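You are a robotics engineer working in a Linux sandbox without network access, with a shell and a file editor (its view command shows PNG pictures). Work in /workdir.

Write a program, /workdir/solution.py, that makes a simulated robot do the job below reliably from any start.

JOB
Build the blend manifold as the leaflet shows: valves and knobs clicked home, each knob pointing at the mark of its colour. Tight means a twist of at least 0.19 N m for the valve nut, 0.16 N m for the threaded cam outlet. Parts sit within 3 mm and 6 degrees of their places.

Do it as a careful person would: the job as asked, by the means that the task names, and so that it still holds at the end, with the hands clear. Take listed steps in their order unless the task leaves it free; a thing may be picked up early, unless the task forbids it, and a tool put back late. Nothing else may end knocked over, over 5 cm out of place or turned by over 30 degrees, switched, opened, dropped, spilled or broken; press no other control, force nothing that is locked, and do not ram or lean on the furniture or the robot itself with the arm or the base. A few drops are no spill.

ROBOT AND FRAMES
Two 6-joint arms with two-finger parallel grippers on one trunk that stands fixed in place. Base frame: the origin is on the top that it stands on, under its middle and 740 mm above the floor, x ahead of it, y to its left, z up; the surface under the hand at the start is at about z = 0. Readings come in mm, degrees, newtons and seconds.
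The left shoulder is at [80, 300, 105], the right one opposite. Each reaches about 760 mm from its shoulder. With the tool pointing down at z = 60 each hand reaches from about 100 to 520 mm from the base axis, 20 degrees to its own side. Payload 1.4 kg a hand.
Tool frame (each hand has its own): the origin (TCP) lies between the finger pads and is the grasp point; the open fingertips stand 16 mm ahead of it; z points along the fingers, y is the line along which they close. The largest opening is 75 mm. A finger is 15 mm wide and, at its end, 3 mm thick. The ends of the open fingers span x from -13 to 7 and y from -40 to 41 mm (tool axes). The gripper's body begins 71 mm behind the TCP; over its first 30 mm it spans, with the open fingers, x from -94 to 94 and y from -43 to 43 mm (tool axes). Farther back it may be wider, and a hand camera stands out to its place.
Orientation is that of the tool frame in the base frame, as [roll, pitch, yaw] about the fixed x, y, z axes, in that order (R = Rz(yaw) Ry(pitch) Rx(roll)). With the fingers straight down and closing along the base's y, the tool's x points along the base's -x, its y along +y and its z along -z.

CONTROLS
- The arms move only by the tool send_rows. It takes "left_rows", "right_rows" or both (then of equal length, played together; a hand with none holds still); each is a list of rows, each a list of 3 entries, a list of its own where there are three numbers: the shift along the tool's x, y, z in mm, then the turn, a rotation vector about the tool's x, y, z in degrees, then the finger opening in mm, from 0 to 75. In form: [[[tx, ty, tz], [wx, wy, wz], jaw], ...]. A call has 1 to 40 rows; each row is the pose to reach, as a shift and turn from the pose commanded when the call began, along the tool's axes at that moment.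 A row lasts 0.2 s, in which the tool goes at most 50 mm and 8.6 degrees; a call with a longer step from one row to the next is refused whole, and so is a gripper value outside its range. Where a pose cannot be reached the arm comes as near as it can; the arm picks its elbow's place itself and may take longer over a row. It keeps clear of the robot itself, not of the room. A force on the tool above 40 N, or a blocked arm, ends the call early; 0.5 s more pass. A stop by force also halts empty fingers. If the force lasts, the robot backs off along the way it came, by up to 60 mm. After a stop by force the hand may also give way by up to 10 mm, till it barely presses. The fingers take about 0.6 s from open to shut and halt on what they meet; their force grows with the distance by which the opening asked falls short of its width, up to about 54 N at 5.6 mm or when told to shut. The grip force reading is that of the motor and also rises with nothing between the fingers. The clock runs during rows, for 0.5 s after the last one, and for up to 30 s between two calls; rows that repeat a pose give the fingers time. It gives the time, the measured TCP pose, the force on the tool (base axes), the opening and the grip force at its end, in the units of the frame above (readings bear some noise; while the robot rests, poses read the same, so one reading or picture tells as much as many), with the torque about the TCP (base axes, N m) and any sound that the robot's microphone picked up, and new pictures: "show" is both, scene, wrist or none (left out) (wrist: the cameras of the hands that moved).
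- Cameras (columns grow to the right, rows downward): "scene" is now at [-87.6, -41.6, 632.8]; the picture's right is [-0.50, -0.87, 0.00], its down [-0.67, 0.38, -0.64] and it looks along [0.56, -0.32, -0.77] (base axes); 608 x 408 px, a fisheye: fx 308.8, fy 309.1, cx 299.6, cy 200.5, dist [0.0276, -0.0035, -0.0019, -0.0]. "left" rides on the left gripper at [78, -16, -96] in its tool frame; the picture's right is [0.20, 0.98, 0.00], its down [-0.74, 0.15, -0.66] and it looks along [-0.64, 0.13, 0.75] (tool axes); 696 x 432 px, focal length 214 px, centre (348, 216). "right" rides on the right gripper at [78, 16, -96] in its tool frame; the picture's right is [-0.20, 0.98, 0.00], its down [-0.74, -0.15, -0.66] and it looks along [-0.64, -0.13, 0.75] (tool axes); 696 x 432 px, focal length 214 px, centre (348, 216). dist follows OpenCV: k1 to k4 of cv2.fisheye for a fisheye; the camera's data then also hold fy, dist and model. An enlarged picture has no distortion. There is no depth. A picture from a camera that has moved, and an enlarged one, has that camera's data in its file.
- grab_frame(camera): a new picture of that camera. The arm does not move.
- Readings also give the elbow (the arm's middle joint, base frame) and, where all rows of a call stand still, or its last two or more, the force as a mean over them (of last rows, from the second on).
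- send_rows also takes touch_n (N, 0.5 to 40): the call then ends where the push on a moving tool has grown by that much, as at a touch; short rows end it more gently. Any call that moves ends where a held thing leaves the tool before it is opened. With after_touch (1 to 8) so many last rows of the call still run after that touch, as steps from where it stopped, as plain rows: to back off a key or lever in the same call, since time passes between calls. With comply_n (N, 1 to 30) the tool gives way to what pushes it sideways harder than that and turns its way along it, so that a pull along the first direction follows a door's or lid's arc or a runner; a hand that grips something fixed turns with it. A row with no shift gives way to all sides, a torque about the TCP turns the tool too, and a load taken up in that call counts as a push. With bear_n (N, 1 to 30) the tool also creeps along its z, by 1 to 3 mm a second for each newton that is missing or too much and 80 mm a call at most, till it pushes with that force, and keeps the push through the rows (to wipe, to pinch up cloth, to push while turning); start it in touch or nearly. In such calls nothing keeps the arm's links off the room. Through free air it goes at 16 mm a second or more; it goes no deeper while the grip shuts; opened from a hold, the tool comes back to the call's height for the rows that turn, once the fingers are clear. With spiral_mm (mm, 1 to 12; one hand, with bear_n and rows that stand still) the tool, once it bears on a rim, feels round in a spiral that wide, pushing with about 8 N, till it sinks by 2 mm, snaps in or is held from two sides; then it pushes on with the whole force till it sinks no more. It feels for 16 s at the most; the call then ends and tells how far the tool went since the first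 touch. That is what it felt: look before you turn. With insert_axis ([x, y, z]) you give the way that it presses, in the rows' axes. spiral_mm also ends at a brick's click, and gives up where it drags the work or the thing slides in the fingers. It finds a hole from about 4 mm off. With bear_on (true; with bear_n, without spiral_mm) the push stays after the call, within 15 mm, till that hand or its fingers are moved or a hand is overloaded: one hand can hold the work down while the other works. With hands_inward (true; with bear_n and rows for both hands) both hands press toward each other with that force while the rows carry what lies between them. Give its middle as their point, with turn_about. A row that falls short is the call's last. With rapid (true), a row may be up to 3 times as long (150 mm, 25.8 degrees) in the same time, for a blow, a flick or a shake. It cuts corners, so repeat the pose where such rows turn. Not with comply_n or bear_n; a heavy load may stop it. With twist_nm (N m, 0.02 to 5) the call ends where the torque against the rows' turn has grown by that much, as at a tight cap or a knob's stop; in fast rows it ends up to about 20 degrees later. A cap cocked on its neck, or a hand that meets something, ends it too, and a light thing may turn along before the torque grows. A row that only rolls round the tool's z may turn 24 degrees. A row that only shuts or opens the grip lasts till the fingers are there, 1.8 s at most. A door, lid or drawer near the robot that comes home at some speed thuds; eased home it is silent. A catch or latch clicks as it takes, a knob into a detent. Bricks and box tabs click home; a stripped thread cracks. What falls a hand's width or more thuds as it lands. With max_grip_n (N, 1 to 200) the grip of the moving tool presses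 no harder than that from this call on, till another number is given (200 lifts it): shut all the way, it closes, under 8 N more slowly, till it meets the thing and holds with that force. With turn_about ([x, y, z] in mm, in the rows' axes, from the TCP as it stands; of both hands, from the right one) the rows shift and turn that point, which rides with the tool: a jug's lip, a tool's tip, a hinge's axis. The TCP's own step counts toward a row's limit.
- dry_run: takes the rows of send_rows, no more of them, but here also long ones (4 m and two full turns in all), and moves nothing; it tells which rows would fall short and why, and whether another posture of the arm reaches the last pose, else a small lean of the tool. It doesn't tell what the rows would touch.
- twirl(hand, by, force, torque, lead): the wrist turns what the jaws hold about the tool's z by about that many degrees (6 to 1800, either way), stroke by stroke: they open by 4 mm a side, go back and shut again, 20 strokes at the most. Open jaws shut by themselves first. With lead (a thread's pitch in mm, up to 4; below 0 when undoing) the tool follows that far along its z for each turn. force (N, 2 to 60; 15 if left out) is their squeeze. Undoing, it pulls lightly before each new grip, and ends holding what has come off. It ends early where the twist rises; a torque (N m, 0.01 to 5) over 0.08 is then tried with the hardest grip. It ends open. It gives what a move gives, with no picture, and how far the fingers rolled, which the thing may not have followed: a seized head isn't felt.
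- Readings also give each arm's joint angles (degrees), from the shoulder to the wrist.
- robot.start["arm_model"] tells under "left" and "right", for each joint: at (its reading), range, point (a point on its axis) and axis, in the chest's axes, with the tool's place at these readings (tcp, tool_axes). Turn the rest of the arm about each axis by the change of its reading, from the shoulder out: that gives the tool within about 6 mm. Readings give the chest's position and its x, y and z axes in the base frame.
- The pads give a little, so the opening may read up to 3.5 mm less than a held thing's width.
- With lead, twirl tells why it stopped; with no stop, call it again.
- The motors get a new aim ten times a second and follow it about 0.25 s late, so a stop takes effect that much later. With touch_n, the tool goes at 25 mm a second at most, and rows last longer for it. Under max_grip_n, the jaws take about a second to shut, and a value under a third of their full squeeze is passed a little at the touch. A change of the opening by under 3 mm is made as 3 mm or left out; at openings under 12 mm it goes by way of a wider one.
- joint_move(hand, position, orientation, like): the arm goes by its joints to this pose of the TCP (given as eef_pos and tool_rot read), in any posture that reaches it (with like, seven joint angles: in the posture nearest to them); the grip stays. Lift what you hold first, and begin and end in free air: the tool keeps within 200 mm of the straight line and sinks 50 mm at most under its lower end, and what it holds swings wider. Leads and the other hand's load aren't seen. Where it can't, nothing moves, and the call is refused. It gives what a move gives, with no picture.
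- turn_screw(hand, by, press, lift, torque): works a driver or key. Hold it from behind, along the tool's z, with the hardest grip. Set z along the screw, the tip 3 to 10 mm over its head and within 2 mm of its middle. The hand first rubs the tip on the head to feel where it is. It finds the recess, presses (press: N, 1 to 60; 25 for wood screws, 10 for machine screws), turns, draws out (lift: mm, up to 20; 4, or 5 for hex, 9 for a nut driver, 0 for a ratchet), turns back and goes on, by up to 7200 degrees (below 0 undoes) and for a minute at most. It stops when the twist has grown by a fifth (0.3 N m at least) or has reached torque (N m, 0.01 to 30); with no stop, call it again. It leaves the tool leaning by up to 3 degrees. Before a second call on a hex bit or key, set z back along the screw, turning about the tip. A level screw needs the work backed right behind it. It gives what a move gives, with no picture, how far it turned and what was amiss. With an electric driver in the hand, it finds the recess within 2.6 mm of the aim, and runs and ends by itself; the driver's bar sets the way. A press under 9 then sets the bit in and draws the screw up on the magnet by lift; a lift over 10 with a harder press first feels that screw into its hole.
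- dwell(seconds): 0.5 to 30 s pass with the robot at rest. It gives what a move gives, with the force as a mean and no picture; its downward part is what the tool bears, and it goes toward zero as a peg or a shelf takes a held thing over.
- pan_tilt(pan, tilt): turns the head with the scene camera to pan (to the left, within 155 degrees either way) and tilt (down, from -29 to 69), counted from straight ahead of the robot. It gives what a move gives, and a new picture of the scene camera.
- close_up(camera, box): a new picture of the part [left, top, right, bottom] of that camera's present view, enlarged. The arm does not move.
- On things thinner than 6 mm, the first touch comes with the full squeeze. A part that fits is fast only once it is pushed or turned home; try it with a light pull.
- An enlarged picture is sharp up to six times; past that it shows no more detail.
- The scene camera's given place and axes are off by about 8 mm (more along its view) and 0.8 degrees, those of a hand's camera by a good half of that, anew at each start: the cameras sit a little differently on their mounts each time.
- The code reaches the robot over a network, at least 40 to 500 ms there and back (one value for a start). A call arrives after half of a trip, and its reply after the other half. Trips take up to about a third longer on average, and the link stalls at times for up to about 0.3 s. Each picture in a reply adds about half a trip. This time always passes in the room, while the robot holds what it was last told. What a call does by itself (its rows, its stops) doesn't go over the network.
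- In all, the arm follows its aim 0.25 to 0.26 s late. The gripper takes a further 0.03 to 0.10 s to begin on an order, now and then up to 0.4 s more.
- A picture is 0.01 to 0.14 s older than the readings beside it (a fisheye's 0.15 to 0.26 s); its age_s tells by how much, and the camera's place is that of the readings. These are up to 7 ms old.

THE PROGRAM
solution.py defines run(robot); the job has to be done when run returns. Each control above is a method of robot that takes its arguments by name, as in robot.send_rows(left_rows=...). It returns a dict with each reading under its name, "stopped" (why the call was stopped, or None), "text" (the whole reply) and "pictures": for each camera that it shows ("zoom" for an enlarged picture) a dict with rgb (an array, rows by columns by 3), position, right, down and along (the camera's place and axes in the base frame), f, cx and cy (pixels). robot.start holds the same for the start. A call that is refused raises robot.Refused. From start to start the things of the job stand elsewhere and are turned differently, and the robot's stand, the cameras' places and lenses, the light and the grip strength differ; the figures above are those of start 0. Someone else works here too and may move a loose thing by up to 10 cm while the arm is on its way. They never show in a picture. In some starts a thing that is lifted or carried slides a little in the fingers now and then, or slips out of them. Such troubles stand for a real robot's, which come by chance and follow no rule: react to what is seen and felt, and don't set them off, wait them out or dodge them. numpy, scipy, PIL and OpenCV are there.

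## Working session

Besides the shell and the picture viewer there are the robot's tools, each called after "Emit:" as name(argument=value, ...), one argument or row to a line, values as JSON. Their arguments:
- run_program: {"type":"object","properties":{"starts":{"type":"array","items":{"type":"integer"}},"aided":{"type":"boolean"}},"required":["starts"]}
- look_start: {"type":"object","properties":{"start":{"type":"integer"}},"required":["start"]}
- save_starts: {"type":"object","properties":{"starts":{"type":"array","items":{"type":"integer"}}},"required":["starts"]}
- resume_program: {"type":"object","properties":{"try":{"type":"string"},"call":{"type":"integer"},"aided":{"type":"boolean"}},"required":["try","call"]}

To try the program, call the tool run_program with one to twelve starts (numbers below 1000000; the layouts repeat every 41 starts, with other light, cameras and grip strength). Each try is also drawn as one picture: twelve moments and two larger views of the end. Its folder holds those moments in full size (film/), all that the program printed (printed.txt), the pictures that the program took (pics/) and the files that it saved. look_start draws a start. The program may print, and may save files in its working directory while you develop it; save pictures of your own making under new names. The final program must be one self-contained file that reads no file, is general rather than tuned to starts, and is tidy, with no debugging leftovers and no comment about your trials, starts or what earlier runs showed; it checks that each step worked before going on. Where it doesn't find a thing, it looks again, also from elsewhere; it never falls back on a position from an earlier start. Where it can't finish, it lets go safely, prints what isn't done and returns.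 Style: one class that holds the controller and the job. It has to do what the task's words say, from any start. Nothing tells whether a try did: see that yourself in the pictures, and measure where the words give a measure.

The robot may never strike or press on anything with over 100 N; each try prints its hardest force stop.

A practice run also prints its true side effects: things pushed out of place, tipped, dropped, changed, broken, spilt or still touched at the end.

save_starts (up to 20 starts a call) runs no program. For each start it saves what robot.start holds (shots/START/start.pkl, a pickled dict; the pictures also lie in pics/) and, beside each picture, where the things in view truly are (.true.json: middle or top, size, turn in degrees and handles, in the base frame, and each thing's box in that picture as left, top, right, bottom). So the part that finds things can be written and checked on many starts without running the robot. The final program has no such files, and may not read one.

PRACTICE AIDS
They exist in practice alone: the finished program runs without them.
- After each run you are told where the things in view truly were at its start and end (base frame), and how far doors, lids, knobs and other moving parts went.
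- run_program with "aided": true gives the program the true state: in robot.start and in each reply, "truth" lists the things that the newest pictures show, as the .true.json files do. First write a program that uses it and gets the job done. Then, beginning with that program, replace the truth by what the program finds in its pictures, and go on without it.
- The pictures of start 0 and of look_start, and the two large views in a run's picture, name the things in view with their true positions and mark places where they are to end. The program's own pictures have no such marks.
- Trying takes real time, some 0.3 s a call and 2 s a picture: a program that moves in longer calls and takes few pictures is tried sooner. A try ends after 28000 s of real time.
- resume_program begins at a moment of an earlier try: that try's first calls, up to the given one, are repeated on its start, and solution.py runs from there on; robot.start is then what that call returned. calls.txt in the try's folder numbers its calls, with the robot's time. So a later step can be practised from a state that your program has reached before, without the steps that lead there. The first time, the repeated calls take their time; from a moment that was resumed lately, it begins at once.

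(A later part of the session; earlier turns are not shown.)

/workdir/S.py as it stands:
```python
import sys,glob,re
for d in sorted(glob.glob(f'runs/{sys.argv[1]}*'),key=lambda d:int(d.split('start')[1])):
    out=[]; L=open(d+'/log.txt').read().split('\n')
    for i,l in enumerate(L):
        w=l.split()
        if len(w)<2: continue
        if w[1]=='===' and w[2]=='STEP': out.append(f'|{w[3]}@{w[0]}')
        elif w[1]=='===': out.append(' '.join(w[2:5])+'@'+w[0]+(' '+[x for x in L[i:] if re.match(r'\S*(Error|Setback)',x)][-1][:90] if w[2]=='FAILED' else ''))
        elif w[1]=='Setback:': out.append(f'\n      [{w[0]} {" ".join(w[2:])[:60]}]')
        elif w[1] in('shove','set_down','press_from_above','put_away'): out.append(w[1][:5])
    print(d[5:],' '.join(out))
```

```bash
cd /workdir && ls && wc -l p[0-9].py && python S.py 041 | cut -c1-220 | head -80
```

```text
D.npy
L.py
L.sh
S.py
__pycache__
a.txt
b.txt
bak5
bak6
blend.py
build.sh
cal.pkl
cal2.pkl
dev.py
devrun.py
e1.py
e2.py
e3.py
ed.py
m1.png
m2.png
mech.py
mem.txt
mont.py
p1.py
p1_old.py.txt
p2.py
p3.py
p4.py
p5.py
p6.py
parts.pkl
pics
refac.py
refac2.py
resume.txt
runs
sets.pkl
shots
show.py
solution.py
start0
stub_job.txt
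t1.py
t10.py
t11.py
t12.py
t13.py
t14.py
t15.py
t16.py
t17.py
t18.py
t19.py
t2.py
t20.py
t21.py
t22.py
t23.py
t24.py
t25.py
t26.py
t27.py
t28.py
t29.py
t3.py
t30.py
t31.py
t32.py
t33.py
t34.py
t35.py
t36.py
t37.py
t38.py
t39.py
t4.py
t40.py
t41.py
t42.py
t43.py
t44.py
t45.py
t46.py
t47.py
t5.py
t6.py
t7.py
t8.py
t9.py
v1.py
vt.py
vw.py
  318 p1.py
  204 p2.py
  122 p3.py
  168 p4.py
  495 p5.py
  471 p6.py
 1778 total
041_start1 |0@94 |1@120 |2@142 |3@166 set_d 
      [325 the valve does not go onto its seat.] put_a set_d set_d |4@424 set_d |5@511 set_d |6@566 |7@660 |8@751 
      [756 the nut is no longer where it was.] |9@873 |10@903 set_d |11@947 |12@972 DONE real 2682@1066
041_start4 |0@94 |1@116 |2@146 |3@188 set_d 
      [371 the valve does not go onto its seat.] put_a set_d put_a set_d set_d |4@455 set_d |5@527 set_d |6@585 |7@684 |8@774 |9@867 |10@893 |11@920 |12@946 DONE real 2253@1109
041_start5 |0@94 |1@118 |2@146 |3@168 set_d |4@215 set_d 
      [387 the valve does not go onto its seat.] put_a set_d |5@447 set_d |6@507 |7@625 |8@744 |9@838 set_d |10@888 |11@912 |12@938 set_d DONE real 2520@1060
041_start6 |0@93 |1@117 |2@144 
      [152 the fingers did not shut on the ball.] |3@196 set_d |4@245 
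      [254 the fingers met something on the way to the valve.] set_d |5@322 set_d set_d |6@406 |7@526 |8@639 |9@796 set_d |10@841 |11@865 |12@892 
      [900 the fingers did not shut on the outlet.] 
      [930 the fingers did not shut on the outlet.] 
      [943 the fingers did not shut on the outlet.] 
      [974 the fingers did not shut on the outlet.] FAILED Traceback (most@976 blend.Setback: a step has failed again and again
041_start8 |0@94 |1@118 |2@139 |3@162 set_d 
      [184 there is no clear way.] |4@229 
      [242 the valve slipped in the fingers.] set_d |5@313 set_d set_d |6@380 |7@474 |8@563 |9@656 |10@685 |11@710 |12@734 DONE real 1868@827
041_start9 |0@94 |1@118 |2@147 |3@190 |4@225 set_d |5@283 set_d 
      [429 the valve does not go onto its seat.] put_a set_d set_d |6@528 |7@635 |8@731 |9@854 |10@879 |11@907 set_d |12@957 DONE real 2467@1056
041_start10 |0@92 |1@115 |2@141 |3@168 set_d |4@220 set_d |5@264 set_d |6@309 |7@404 |8@503 |9@594 |10@619 
      [629 the hand does not get to its place.] 
      [662 the hand does not get to its place.] 
      [698 the hand does not get to its place.] 
      [732 the hand does not get to its place.] FAILED Traceback (most@734 blend.Setback: a step has failed again and again
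041_start11 |0@93 |1@117 |2@140 |3@182 set_d |4@247 set_d |5@383 set_d |6@518 |7@669 |8@768 |9@887 |10@914 set_d |11@960 
      [965 the green is no longer where it was.] |12@1016 
      [1021 the outlet is no longer where it was.] set_d DONE real 2685@1156
041_start15 |0@92 |1@114 |2@140 |3@162 set_d |4@224 set_d |5@284 set_d |6@328 |7@420 |8@511 |9@607 set_d |10@651 set_d |11@696 
      [701 the green is no longer where it was.] set_d |12@766 set_d DONE real 2023@888
041_start24 |0@92 |1@119 |2@151 |3@189 set_d |4@266 set_d |5@368 set_d |6@573 |7@667 |8@762 |9@862 set_d |10@909 set_d |11@959 set_d |12@1005 set_d DONE real 2560@1123
```

```bash
cd /workdir && cat p6.py
```

```text
    # ------------------------------------------------------------ planning

    def seat(self, y, height):
        return self.manifold @ posed((0, y, height), 180)

    def table_margin(self, points):
        """How far points lie inside the table's edge."""
        edges = ConvexHull(self.table.points[:, :2]).equations
        return -(points[..., :2] @ edges[:, :2].T + edges[:, 2]).max(-1)

    def stages(self, obstacles, kind, all_round):
        """Some poses in which a part could be set down on a free spot of the table."""
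        points = plan_points()[::5, ::5].reshape(-1, 3)
        room = np.minimum(room_aside(obstacles, points), self.table_margin(points) - 50)
        reaches = np.array([np.linalg.norm((points - hand.base[:3, 3])[:, :2], axis=1) for hand in self.hands])
        spots = []
        for reach in (reaches.max(0), *reaches, reaches.max(0), *reaches, reaches.max(0)):
            merits = room.clip(0, 100) - (abs(reach - 330) - 80).clip(0) + self.random.uniform(0, 15, len(room))
            merits[(room < 40) | (points[:, 0] < 110)] -= 1000
            spots.append(points[np.argmax(merits)])
            room = np.minimum(room, np.linalg.norm(points - spots[-1], axis=1) / 2 + 25)
        rests = RESTS[kind] + TUMBLED.get(kind, ())[:1] if all_round else STAGING_RESTS.get(kind, RESTS[kind])
        return [pose for spot in spots for tilt, height in rests
                for pose in resting_poses(kind, spot + height * UP, tilt)[::3]]

    def plan(self, part, y, all_round=False):
        """The first move of the best way to a seat: hand, hold and goal. The way may have stops for new holds."""
        def costs_at(pose, lift=LIFT):
            return np.concatenate([grips_at(obstacles, hand, kind, pose, holds, lift).costs for hand in self.hands])

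        kind, obstacles, all_round = part.kind, self.obstacles(without=part), all_round or is_tumbled(part)
        holds, drawbacks = holds_of(kind, all_round)
        drawbacks = np.tile(drawbacks, 2) + self.doubt(2 * len(holds))
        heights, switching = HEIGHTS[kind], np.repeat([hand is not self.hand for hand in self.hands], len(holds))
        first = costs_at(part.pose) + drawbacks + switching
        last = 2 * costs_at(self.seat(y, heights.low), heights.look - heights.low)
        is_unfit = (abs(lean_of(holds)) > STEEP) & (kind in CLICKING) | (width_of(kind, holds) > WIDTHS[kind])
        last[np.tile(is_unfit, 2)] = np.inf
        if not np.isfinite(last.min()):
            raise Setback(f"there is no room to fit the {kind}")
        routes = [(first + last, None)]
        if first.min() + last.min() + STOP_COST < routes[0][0].min():
            stages = self.stages(obstacles, kind, all_round)
            middle = np.array([costs_at(stage) for stage in stages])
            onward = (middle + drawbacks + last).min(1) + STOP_COST
            for _ in range(2):
                onward = np.minimum(onward, (middle + drawbacks + (middle + onward[:, None]).min(0)).min(1) + STOP_COST)
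            routes += [(first + costs + rest + distance(stage[:3, 3], part.pose[:3, 3]) / 400, stage)
                       for stage, costs, rest in zip(stages, middle, onward)]
        costs, stage = min(routes, key=lambda route: route[0].min())
        best = np.argmin(costs)
        if not np.isfinite(costs[best]):
            return None if all_round else self.plan(part, y, True)
        return Record(hand=self.hands[best // len(holds)], hold=holds[best % len(holds)], stage=stage, cost=costs[best])

    def best_grip(self, hand, kind, pose, hold, lift=LIFT, without=None):
        grips = grips_at(self.obstacles(without), hand, kind, pose, hold[None], lift)
        if not np.isfinite(grips.costs[0]):
            raise Setback(f"there is no room to hold the {kind} that way")
        return grips.tools[0], grips.jaws[0]

    def nearest_hand(self, place):
        return min(self.hands, key=lambda hand: max(distance(place, hand.base[:3, 3]), 480) + (hand is not self.hand))

    # ------------------------------------------------------------ finding parts

    def lookouts(self):
        """Places for the hands' cameras to search: first those that the scene camera cannot see."""
        places = [carried(self.manifold, (100, y, 0)) for y in (100, -100)]
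        places += [carried(self.leaflet, (-15, y, 0)) for y in (-210, -70, 70, 210)]
        places += [carried(self.manifold, (0, y, BLOCK_TOP)) for y in (-70, 70)]
        places += [(x, y * side, 0) for side in (-1, 1) for x, y in ((120, 430), (190, 330))]
        places += [(x, y * side, 0) for side in (-1, 1) for x, y in ((200, 120), (420, 150), (450, 450), (250, 650))]
        return np.array(places + [carried(self.manifold, (-110, 0, 0))], float)

    def candidates(self, kind):
        """The loose parts of a kind; if none is known, it looks again from the head and then with the hands."""
        def known():
            return [part for part in self.loose if part.kind == kind]

        if not known() or self.setbacks % 2:
            self.park(self.hand)
            for place in SURVEY:
                self.observe(self.look_from_head(place))
        for place in self.lookouts():
            if known():
                break
            hand = self.nearest_hand(place)
            with suppress(Setback):
                self.go_and_look(hand, place, 15, 250)
                self.observe(self.look(hand))
        if not known():
            raise Setback(f"no {kind} is to be seen")
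        return known()

    def inspect(self, part, hand):
        """Measures a part from close by, and takes note of what lies round it; None if it is gone."""
        place = part.pose[:3, 3]
        self.go_and_look(hand, place)
        self.observe(self.look(hand))
        nearest = min(self.loose, key=lambda other: distance(other.pose[:3, 3], place), default=None)
        if nearest is not None and distance(nearest.pose[:3, 3], place) < 18:
            place = nearest.pose[:3, 3]
            self.loose = [other for other in self.loose if other is not nearest]
        view = self.zoom(hand, place[None], 48)
        kinds, pixel = KINDS_OF_COLOUR[PARTS[part.kind].solids[0].colour], project(view, place)
        hidden = self.clutter(view) | self.covered(view, self.loose)
        found = match_part(view, hidden, kinds, pixel, self.level_at(view, pixel), True)
        if found is not None:
            self.loose.append(found)
        return found if found is not None and found.kind == part.kind else None

    def find_seat(self, hand, y):
        """A view of a seat, and the manifold's pose as the hand now reckons it."""
        view = self.zoom(hand, carried(self.seat(y, BLOCK_TOP), circle(80, 0)), 0)
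        parts = self.seated + [part for part in self.loose if part.pose[2, 3] > BLOCK_TOP]
        hidden = self.covered(view, parts) | silhouette(view, MANIFOLD.solids[2:5], self.manifold, 1) & ~silhouette(
            view, MANIFOLD.prints[4:7], self.manifold, 3)
        fit = fit_edges(view, hidden, MANIFOLD, self.manifold, (1.5, 1.5, 1, 0.3, 0.3, 0.4), 4, False, self.seat(y, BLOCK_TOP)[:3, 3])
        return view, fit.pose if fit.support > 0.45 else self.manifold

    def examine(self, kind, y):
        """The part of this kind that is seen on a seat; None if there is none."""
        heights = HEIGHTS[kind]
        place = self.seat(y, max(heights.home, BOSS_TOP))[:3, 3]
        hand = self.nearest_hand(place)
        self.go_and_look(hand, place, 0 if kind == "ball" else 38 if kind in COLOURS else 50)
        view, manifold = self.find_seat(hand, y)
        view = seen_from(self.zoom(hand, place[None], 40), manifold)
        if kind == "ball":
            top = np.all([silhouette(view, [lathe("any", disc)], frame((0, y, 0)), 0)
                          for disc in ((4.5, heights.home + 6), (8.5, BOSS_TOP))], axis=0) & ~view.hidden
            if top.sum() < 30:
                raise Setback("the camera does not see into the bore")
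            rim = silhouette(view, MANIFOLD.prints[:1], np.eye(4), 0) & (view.maps["grey"] > 0.6)
            ratio = np.median(view.rgb[top]) / np.median(view.rgb[rim])
            return Record(kind=kind, pose=self.seat(y, heights.home)) if ratio > 0.2 else None
        model = PARTS[kind]
        model = shape(model.solids[1:], model.prints[:1]) if kind in ("valve", "outlet") else model
        turns = np.arange(0, 360, 10) if kind in COLOURS else [180]
        fits = []
        for height in sorted({heights.home, heights.set_on, heights.set_on + 6}):
            match = slide_match(view, view.hidden, model, posed((0, y, height), turns), 1.25, 2)
            if match.likeness > 0.55:
                match.pose[:3, 3], wobble = (0, y, height), 1 if height == heights.home else 5
                fits.append(fit_edges(view, view.hidden, model, match.pose, (0.5, 0.5, 4, wobble, wobble, 8),
                                      pivot=np.array([0, y, min(height, BOSS_TOP) if kind == "valve" else height])))
        best = max(fits, key=lambda fit: fit.support, default=None)
        return Record(kind=kind, pose=self.manifold @ best.pose, seen=1) if best is not None and best.support > 0.4 else None

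    # ------------------------------------------------------------ picking and placing

    def shut_on(self, hand, kind, hold):
        self.set_jaw(hand, 0, max_grip_n=20 if kind == "ball" else 200)
        if not self.is_holding(hand, kind, hold):
            raise Setback(f"the fingers did not shut on the {kind}")

    def pick(self, part, hand, hold):
        """Shuts the hand on a part, after a last look at it, and lifts it."""
        kind = part.kind
        tool, jaw = self.best_grip(hand, kind, part.pose, hold, without=part)
        self.take_turn(hand)
        hand.jaw = jaw
        self.travel(hand, joints_for(hand, backed_off(tool, LIFT)))
        view = self.zoom(hand, carried(part.pose, PART_POINTS[kind]), 15)
        others = [other for other in self.loose if other is not part]
        hidden = self.covered(view, others) | self.manifold_sides(view) & (part.pose[2, 3] < BLOCK_TOP)
        match = slide_match(view, hidden, PARTS[kind], part.pose[None], 1.25, 14)
        sight, shift = (match.pose - view.camera)[:3, 3], (match.pose - part.pose)[:3, 3]
        shift -= sight * (shift @ sight) / (sight @ sight) * (1 - sight[2] ** 2 / (sight @ sight)) ** 2
        wobble = 4 if part.pose[2, 3] > BOSS_TOP else 0.5
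        fit = fit_edges(view, hidden, PARTS[kind], shifted(part.pose, shift), (2.5, 2.5, 2.5, wobble, wobble, 2))
        if fit.support < 0.4 or distance(fit.pose[:3, 3], part.pose[:3, 3]) > 10:
            raise Setback(f"the {kind} is no longer where it was")
        tool = shifted(tool, (fit.pose - part.pose)[:3, 3])
        self.settle(hand, backed_off(tool, 16))
        self.approach(hand, tool)
        if distance(tool[:3, 3], self.tool(hand)[:3, 3]) > 5:
            raise Setback(f"the fingers met something on the way to the {kind}")
        hold = shifted(hold, (0, 0, (tool - self.tool(hand))[:3, 3] @ tool[:3, 2]))
        self.shut_on(hand, kind, hold)
        self.loose, self.held = others, Record(kind=kind, hand=hand, hold=hold)
        self.rise(hand)
        self.check_hold()

    def check_hold(self):
        """Measures how the part lies in the fingers."""
        kind, hand, hold = self.held.kind, self.held.hand, self.held.hold
        view = self.zoom(hand, carried(self.tool(hand) @ hold, PART_POINTS[kind]), 12)
        axes = turned("y", np.degrees(np.arctan2(hold[0, 2], hold[2, 2])))
        turns = (0.01, 0.01, 0.01) if kind == "ball" else (0.7, 6, 6 if kind in COLOURS else 0.01)
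        fit = fit_edges(seen_from(view, self.tool(hand) @ axes), view.hidden, PARTS[kind], inverse(axes) @ hold,
                        (1.5, 0.5, 1.5, *turns), 4)
        if fit.support > 0.4:
            self.held.hold = axes @ fit.pose

    def held_pose(self):
        return self.tool(self.held.hand) @ self.held.hold

    def tool_for(self, goal):
        """The nearest tool pose that has the held part at the goal."""
        return lined_up(self.held.kind, self.held_pose(), goal) @ inverse(self.held.hold)

    def let_go(self, hand, jaw):
        self.ease(hand)
        self.held = None
        self.set_jaw(hand, jaw)
        self.rise(hand)

    def set_down(self, stage):
        kind, hand = self.held.kind, self.held.hand
        tool, jaw = self.best_grip(hand, kind, stage, self.held.hold)
        self.travel(hand, joints_for(hand, backed_off(tool, LIFT)))
        self.check_hold()
        self.glide(hand, self.tool_for(shifted(stage, 12 * UP)))
        self.approach(hand, self.tool_for(shifted(stage, -5 * UP)))
        if self.held_pose()[2, 3] > stage[2, 3] + 7:
            raise Setback(f"something is in the way of the {kind}")
        self.loose.append(Record(kind=kind, pose=stage, seen=1))
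        self.let_go(hand, jaw)
        return self.loose[-1]

    def lower_onto_seat(self, y, radius):
        """Lowers the held part onto its seat, till it clicks if it is one that does.

        If it meets the rim, it is tried again on a circle round the spot.
        """
        def goal(height, aside=(0, 0, 0)):
            return self.tool_for(manifold @ posed(np.add(aside, (0, y, height)), 180))

        kind, hand, heights = self.held.kind, self.held.hand, HEIGHTS[self.held.kind]
        self.check_hold()
        manifold = self.find_seat(hand, y)[1]
        self.settle(hand, goal(heights.clear))
        for aside in (np.zeros(3), *circle(radius, 0, count=6)[[0, 3, 1, 4, 2, 5]]):
            self.settle(hand, goal(heights.near, aside), 0.6)
            self.approach(hand, goal(heights.set_on - 3 * (kind != "ball"), aside))
            is_down = (inverse(manifold) @ self.held_pose())[2, 3] < heights.set_on + 3.5
            if is_down and (kind not in CLICKING or self.press(hand, heights)):
                return True
        self.glide(hand, goal(heights.look))
        return False

    def insert(self, y):
        """Carries the held part to its seat, fits it and lets go."""
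        kind, hand, heights = self.held.kind, self.held.hand, HEIGHTS[self.held.kind]
        tool, jaw = self.best_grip(hand, kind, self.seat(y, heights.low), self.held.hold, heights.look - heights.low)
        self.travel(hand, joints_for(hand, shifted(tool, (heights.look - heights.low) * UP)))
        self.clicked, self.turned = False, 0
        if not any(self.lower_onto_seat(y, radius) for radius in (1.8, 3.2)):
            raise Setback(f"the {kind} does not go onto its seat")
        self.seated.append(Record(kind=kind, pose=self.seat(y, heights.home if kind == "ball" else heights.set_on)))
        self.let_go(hand, jaw)

    def press(self, hand, heights):
        """Presses the held part down, harder if need be; tells whether it clicked."""
        for force in (18, 30):
            if not self.clicked:
                self.shift(hand, -UP * (heights.set_on - heights.home + force), 1.5, touch_n=force)
                self.ease(hand)
        return self.clicked

    def shove(self, part):
        """Pushes a part that cannot be taken where it lies to where it can, with the shut fingertips."""
        others, everything = self.obstacles(without=part), self.obstacles()
        points, place = carried(part.pose, PART_POINTS[part.kind]), part.pose[:3, 3]
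        floor, lengths = max(points[:, 2].min(), 0), np.linspace(0, SHOVE, 10)
        best = Record(cost=np.inf)
        can_roll = 45 < tilt_of(part.pose) < 135
        headings = heading_of(part.pose[:3, 2]) + np.array([0, 180, 15, 195, -15, 165]) if can_roll else np.arange(0, 360, 20)
        for way in turned("z", headings)[:, :3, 0]:
            room = room_aside(others, points[:, None] + lengths[:, None] * way + 2 * UP)
            overlap = (room < 0).mean(0)
            if overlap.max() > overlap[0] + 0.05 or self.table_margin(place + SHOVE * way) < 45:
                continue
            behind = ((place - points) @ way).max() + 14
            start, moved = frame(np.r_[(place - behind * way)[:2], floor + 9]), shifted(part.pose, SHOVE * way)
            merit = self.awkwardness(part, moved) - min(room[:, -1].min(), 25) / 10
            for hand in self.hands:
                grips = grips_at(everything, hand, "ball", start, hold_of("ball", 0)[None])
                tools = np.array([shifted(grips.tools[0], length * way) for length in np.linspace(0, SHOVE + 10, 8)])
                joints = joints_for(hand, tools)
                if (merit + grips.costs[0] < best.cost and joint_room(joints).min() > 2
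                        and room_for(others, hand, joints, 0).min() > 0):
                    best = Record(cost=merit + grips.costs[0], hand=hand, tools=tools, pose=moved)
        if not np.isfinite(best.cost):
            raise Setback(f"there is no way to take the {part.kind} to its seat")
        hand = best.hand
        self.take_turn(hand)
        hand.jaw = 0
        self.travel(hand, joints_for(hand, backed_off(best.tools[0], LIFT)))
        self.approach(hand, best.tools[0])
        self.glide(hand, shifted(self.tool(hand), (best.tools[-1] - best.tools[0])[:3, 3] + UP), 3, touch_n=12)
        self.shift(hand, (best.tools[0] - best.tools[1])[:3, 3])
        self.rise(hand)
        part.pose = best.pose

    def bring(self, kind, y, part):
        """Brings this part, or else one of its kind, to a seat; it is set down on the way where it needs a new hold."""
        is_measured = part is not None
        for _ in range(12):
            part = part or min(self.candidates(kind), key=lambda part: (part.pose[2, 3] < BLOCK_TOP, self.awkwardness(part)))
            move = self.plan(part, y)
            hand = move.hand if move else self.nearest_hand(part.pose[:3, 3])
            if not is_measured or hand is not self.hand and part.pose[2, 3] < BOSS_TOP:
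                part = self.inspect(part, hand)
                is_measured = part is not None
            elif move is None:
                self.shove(part)
                is_measured = False
            else:
                self.pick(part, hand, move.hold)
                if move.stage is None:
                    return self.insert(y)
                part, is_measured = self.set_down(move.stage), False
        raise Setback(f"the {kind} does not get to its seat")

    def awkwardness(self, part, pose=None):
        """How hard it is to take a part where it lies, or in another pose."""
        obstacles, (holds, drawbacks) = self.obstacles(without=part), holds_of(part.kind, is_tumbled(part))
        costs = [grips_at(obstacles, hand, part.kind, part.pose if pose is None else pose, holds).costs + drawbacks
                 for hand in self.hands]
        return min(np.min(costs), 20) + float(self.doubt(()))

    # ------------------------------------------------------------ screwing

    def plan_stroke(self, part, y):
        """Hand, hold and headings of the longest stroke that turns a part on its seat."""
        obstacles, headings, best = self.obstacles(without=part), np.arange(540, -180, -3), Record(merit=-np.inf)
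        for hand in self.hands:
            for lean in (0, -10, 10, -20, 20, -30, 30, -40, 40):
                hold = hold_of(part.kind, lean)
                tools = self.seat(y, HEIGHTS[part.kind].home) @ turned("z", headings) @ inverse(hold)
                joints = joints_for(hand, tools)
                free = np.minimum(joint_room(joints), joint_room(joints_for(hand, backed_off(tools, LIFT)))) > 5
                free[free] = room_for(obstacles, hand, joints[free], WIDTHS[part.kind] + 16) > 1
                stroke = max(np.split(headings, np.flatnonzero(~free)), key=len)[1:]
                merit = min(len(stroke), 51) - 1.5 * abs(lean) - 3 * (hand is not self.hand)
                if len(stroke) > 10 and merit > best.merit:
                    best = Record(merit=merit, hand=hand, hold=hold, headings=stroke[max(len(stroke) - 51, 0) // 2:][:51])
        if not np.isfinite(best.merit):
            raise Setback(f"there is no room to turn the {part.kind}")
        return best.hand, best.hold, best.headings

    def twist(self, hand):
        return self.read(hand, "torque")[2]

    def screw(self, part, y):
        """Screws a part down stroke by stroke, until the twist shows that it is tight."""
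        def tools(headings):
            sunk = np.minimum(PITCH * (self.turned + stroke[0] - headings) / 360, heights.set_on - heights.home)
            seats = shifted(posed((0, y, heights.set_on), 180 + headings), -np.multiply.outer(sunk, UP))
            return manifold @ seats @ inverse(hold)

        def heading():
            angle = heading_of((inverse(manifold) @ self.tool(hand) @ hold)[:3, 0]) - 180
            return stroke.mean() + wrapped(angle - stroke.mean())

        def turn(headings, **options):
            stopped = self.send(hand, self.asked(hand, shifted(tools(headings), -UP * (self.turned < 100))), **options)
            if not self.is_holding(hand, kind, hold):
                raise Setback(f"the fingers slid off the {kind}")
            return stopped

        kind, heights, manifold = part.kind, HEIGHTS[part.kind], self.manifold
        hand, hold, stroke = self.plan_stroke(part, y)
        self.take_turn(hand)
        hand.jaw = jaw = WIDTHS[kind] + 16
        self.travel(hand, joints_for(hand, backed_off(tools(stroke[0]), LIFT)))
        manifold = self.find_seat(hand, y)[1]
        self.settle(hand, backed_off(tools(stroke[0]), 16))
        self.approach(hand, tools(stroke[0]))
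        running, strain = [0.08], 0
        while strain < 5:
            if self.turned > THREAD + OVERRUN:
                raise Setback(f"the {kind} turns without getting tight")
            self.settle(hand, tools(stroke[0]))
            self.shut_on(hand, kind, hold)
            start = heading()
            free = stroke[self.turned + start - stroke < THREAD - 100]
            if len(free) > 6 and not turn(np.r_[free[:4], free[5::2], free[-1]], twist_nm=0.15):
                running.append(self.twist(hand))
            angle = heading() if len(free) < len(stroke) or heading() > stroke[-1] + 8 else stroke[-1]
            while angle > stroke[-1] and strain < 5:
                angle -= 2 if self.twist(hand) > np.median(running) + 0.07 else 6
                turn(np.array([angle] * 2), twist_nm=0.3)
                excess = self.twist(hand) - np.median(running)
                strain += (excess > 0.17) + 5 * (excess > 0.33)
            self.turned += start - heading()
            self.set_jaw(hand, jaw)
            if strain < 5:
                self.send(hand, self.asked(hand, tools(np.r_[np.arange(heading(), stroke[0], 7.5), stroke[0]])))
        self.rise(hand)

    # ------------------------------------------------------------ the job

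    def sits_right(self, part):
        """Whether a part on its seat is home, or ready to be screwed down."""
        heights, pose = HEIGHTS[part.kind], inverse(self.manifold) @ part.pose
        if part.kind in THREADED:
            return pose[2, 3] < heights.set_on + 3.5 and self.turned < THREAD + OVERRUN
        if part.kind in COLOURS:
            return self.clicked and pose[2, 3] < heights.home + 4 and abs(heading_of(-pose[:3, 0])) < 12
        return pose[2, 3] < heights.home + 3.5

    def attempt(self, number):
        """Does a step of the leaflet, from wherever an earlier attempt has left it, and checks it."""
        self.kind, y = kind, _ = STEPS[number]
        part = self.examine(kind, y) if self.setbacks else None
        if part is None or not self.sits_right(part):
            del self.seated[number:]
            self.bring(kind, y, part)
            part = self.examine(kind, y)
            if part is None or not self.sits_right(part):
                raise Setback(f"the {kind} does not sit right")
        self.seated[number:] = [part]
        if kind in THREADED:
            self.screw(part, y)
            part = self.examine(kind, y)
            if part is None or part.pose[2, 3] > HEIGHTS[kind].home + 3:
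                raise Setback(f"the {kind} is not screwed home")
        self.seated[number:] = [Record(kind=kind, pose=self.seat(y, HEIGHTS[kind].home))]

    def put_away(self):
        """Sets the held part down wherever that is easiest."""
        kind, hand, obstacles = self.held.kind, self.held.hand, self.obstacles()
        stages = self.stages(obstacles, kind, abs(lean_of(self.held.hold)) > 65)
        costs = [grips_at(obstacles, hand, kind, stage, self.held.hold[None]).costs[0] for stage in stages]
        self.set_down(stages[np.argmin(costs + self.doubt(len(costs)))])

    def recover(self):
        """Empties the hand safely and draws it back."""
        hand = self.hand
        for _ in range(3):
            if self.held and self.is_holding(**vars(self.held)):
                with suppress(Setback):
                    self.rise(hand)
                    self.put_away()
        self.held = None
        with suppress(Setback):
            self.set_jaw(hand, hand.jaw or self.read(hand, "width") + 10)
            self.rise(hand)

    def insist(self, step, *arguments):
        """Runs a step, and runs it again after each setback; the last setback is passed on."""
        self.clicked = False
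        for self.setbacks in range(ATTEMPTS):
            try:
                return step(*arguments)
            except Setback as setback:
                print(f"Setback: {setback}.")
                self.recover()
        raise Setback("a step has failed again and again")

    def build(self):
        done = 0
        try:
            self.insist(self.prepare)
            while done < len(STEPS):
                self.insist(self.attempt, done)
                done += 1
            print("The manifold is built.")
        except Setback as setback:
            print(f"Stopped, as {setback}. Not fitted:", ", ".join(kind for kind, _ in STEPS[done:]))
        with suppress(Setback):
            self.park(self.hand)


def run(robot):
    ManifoldBuilder(robot).build()
```

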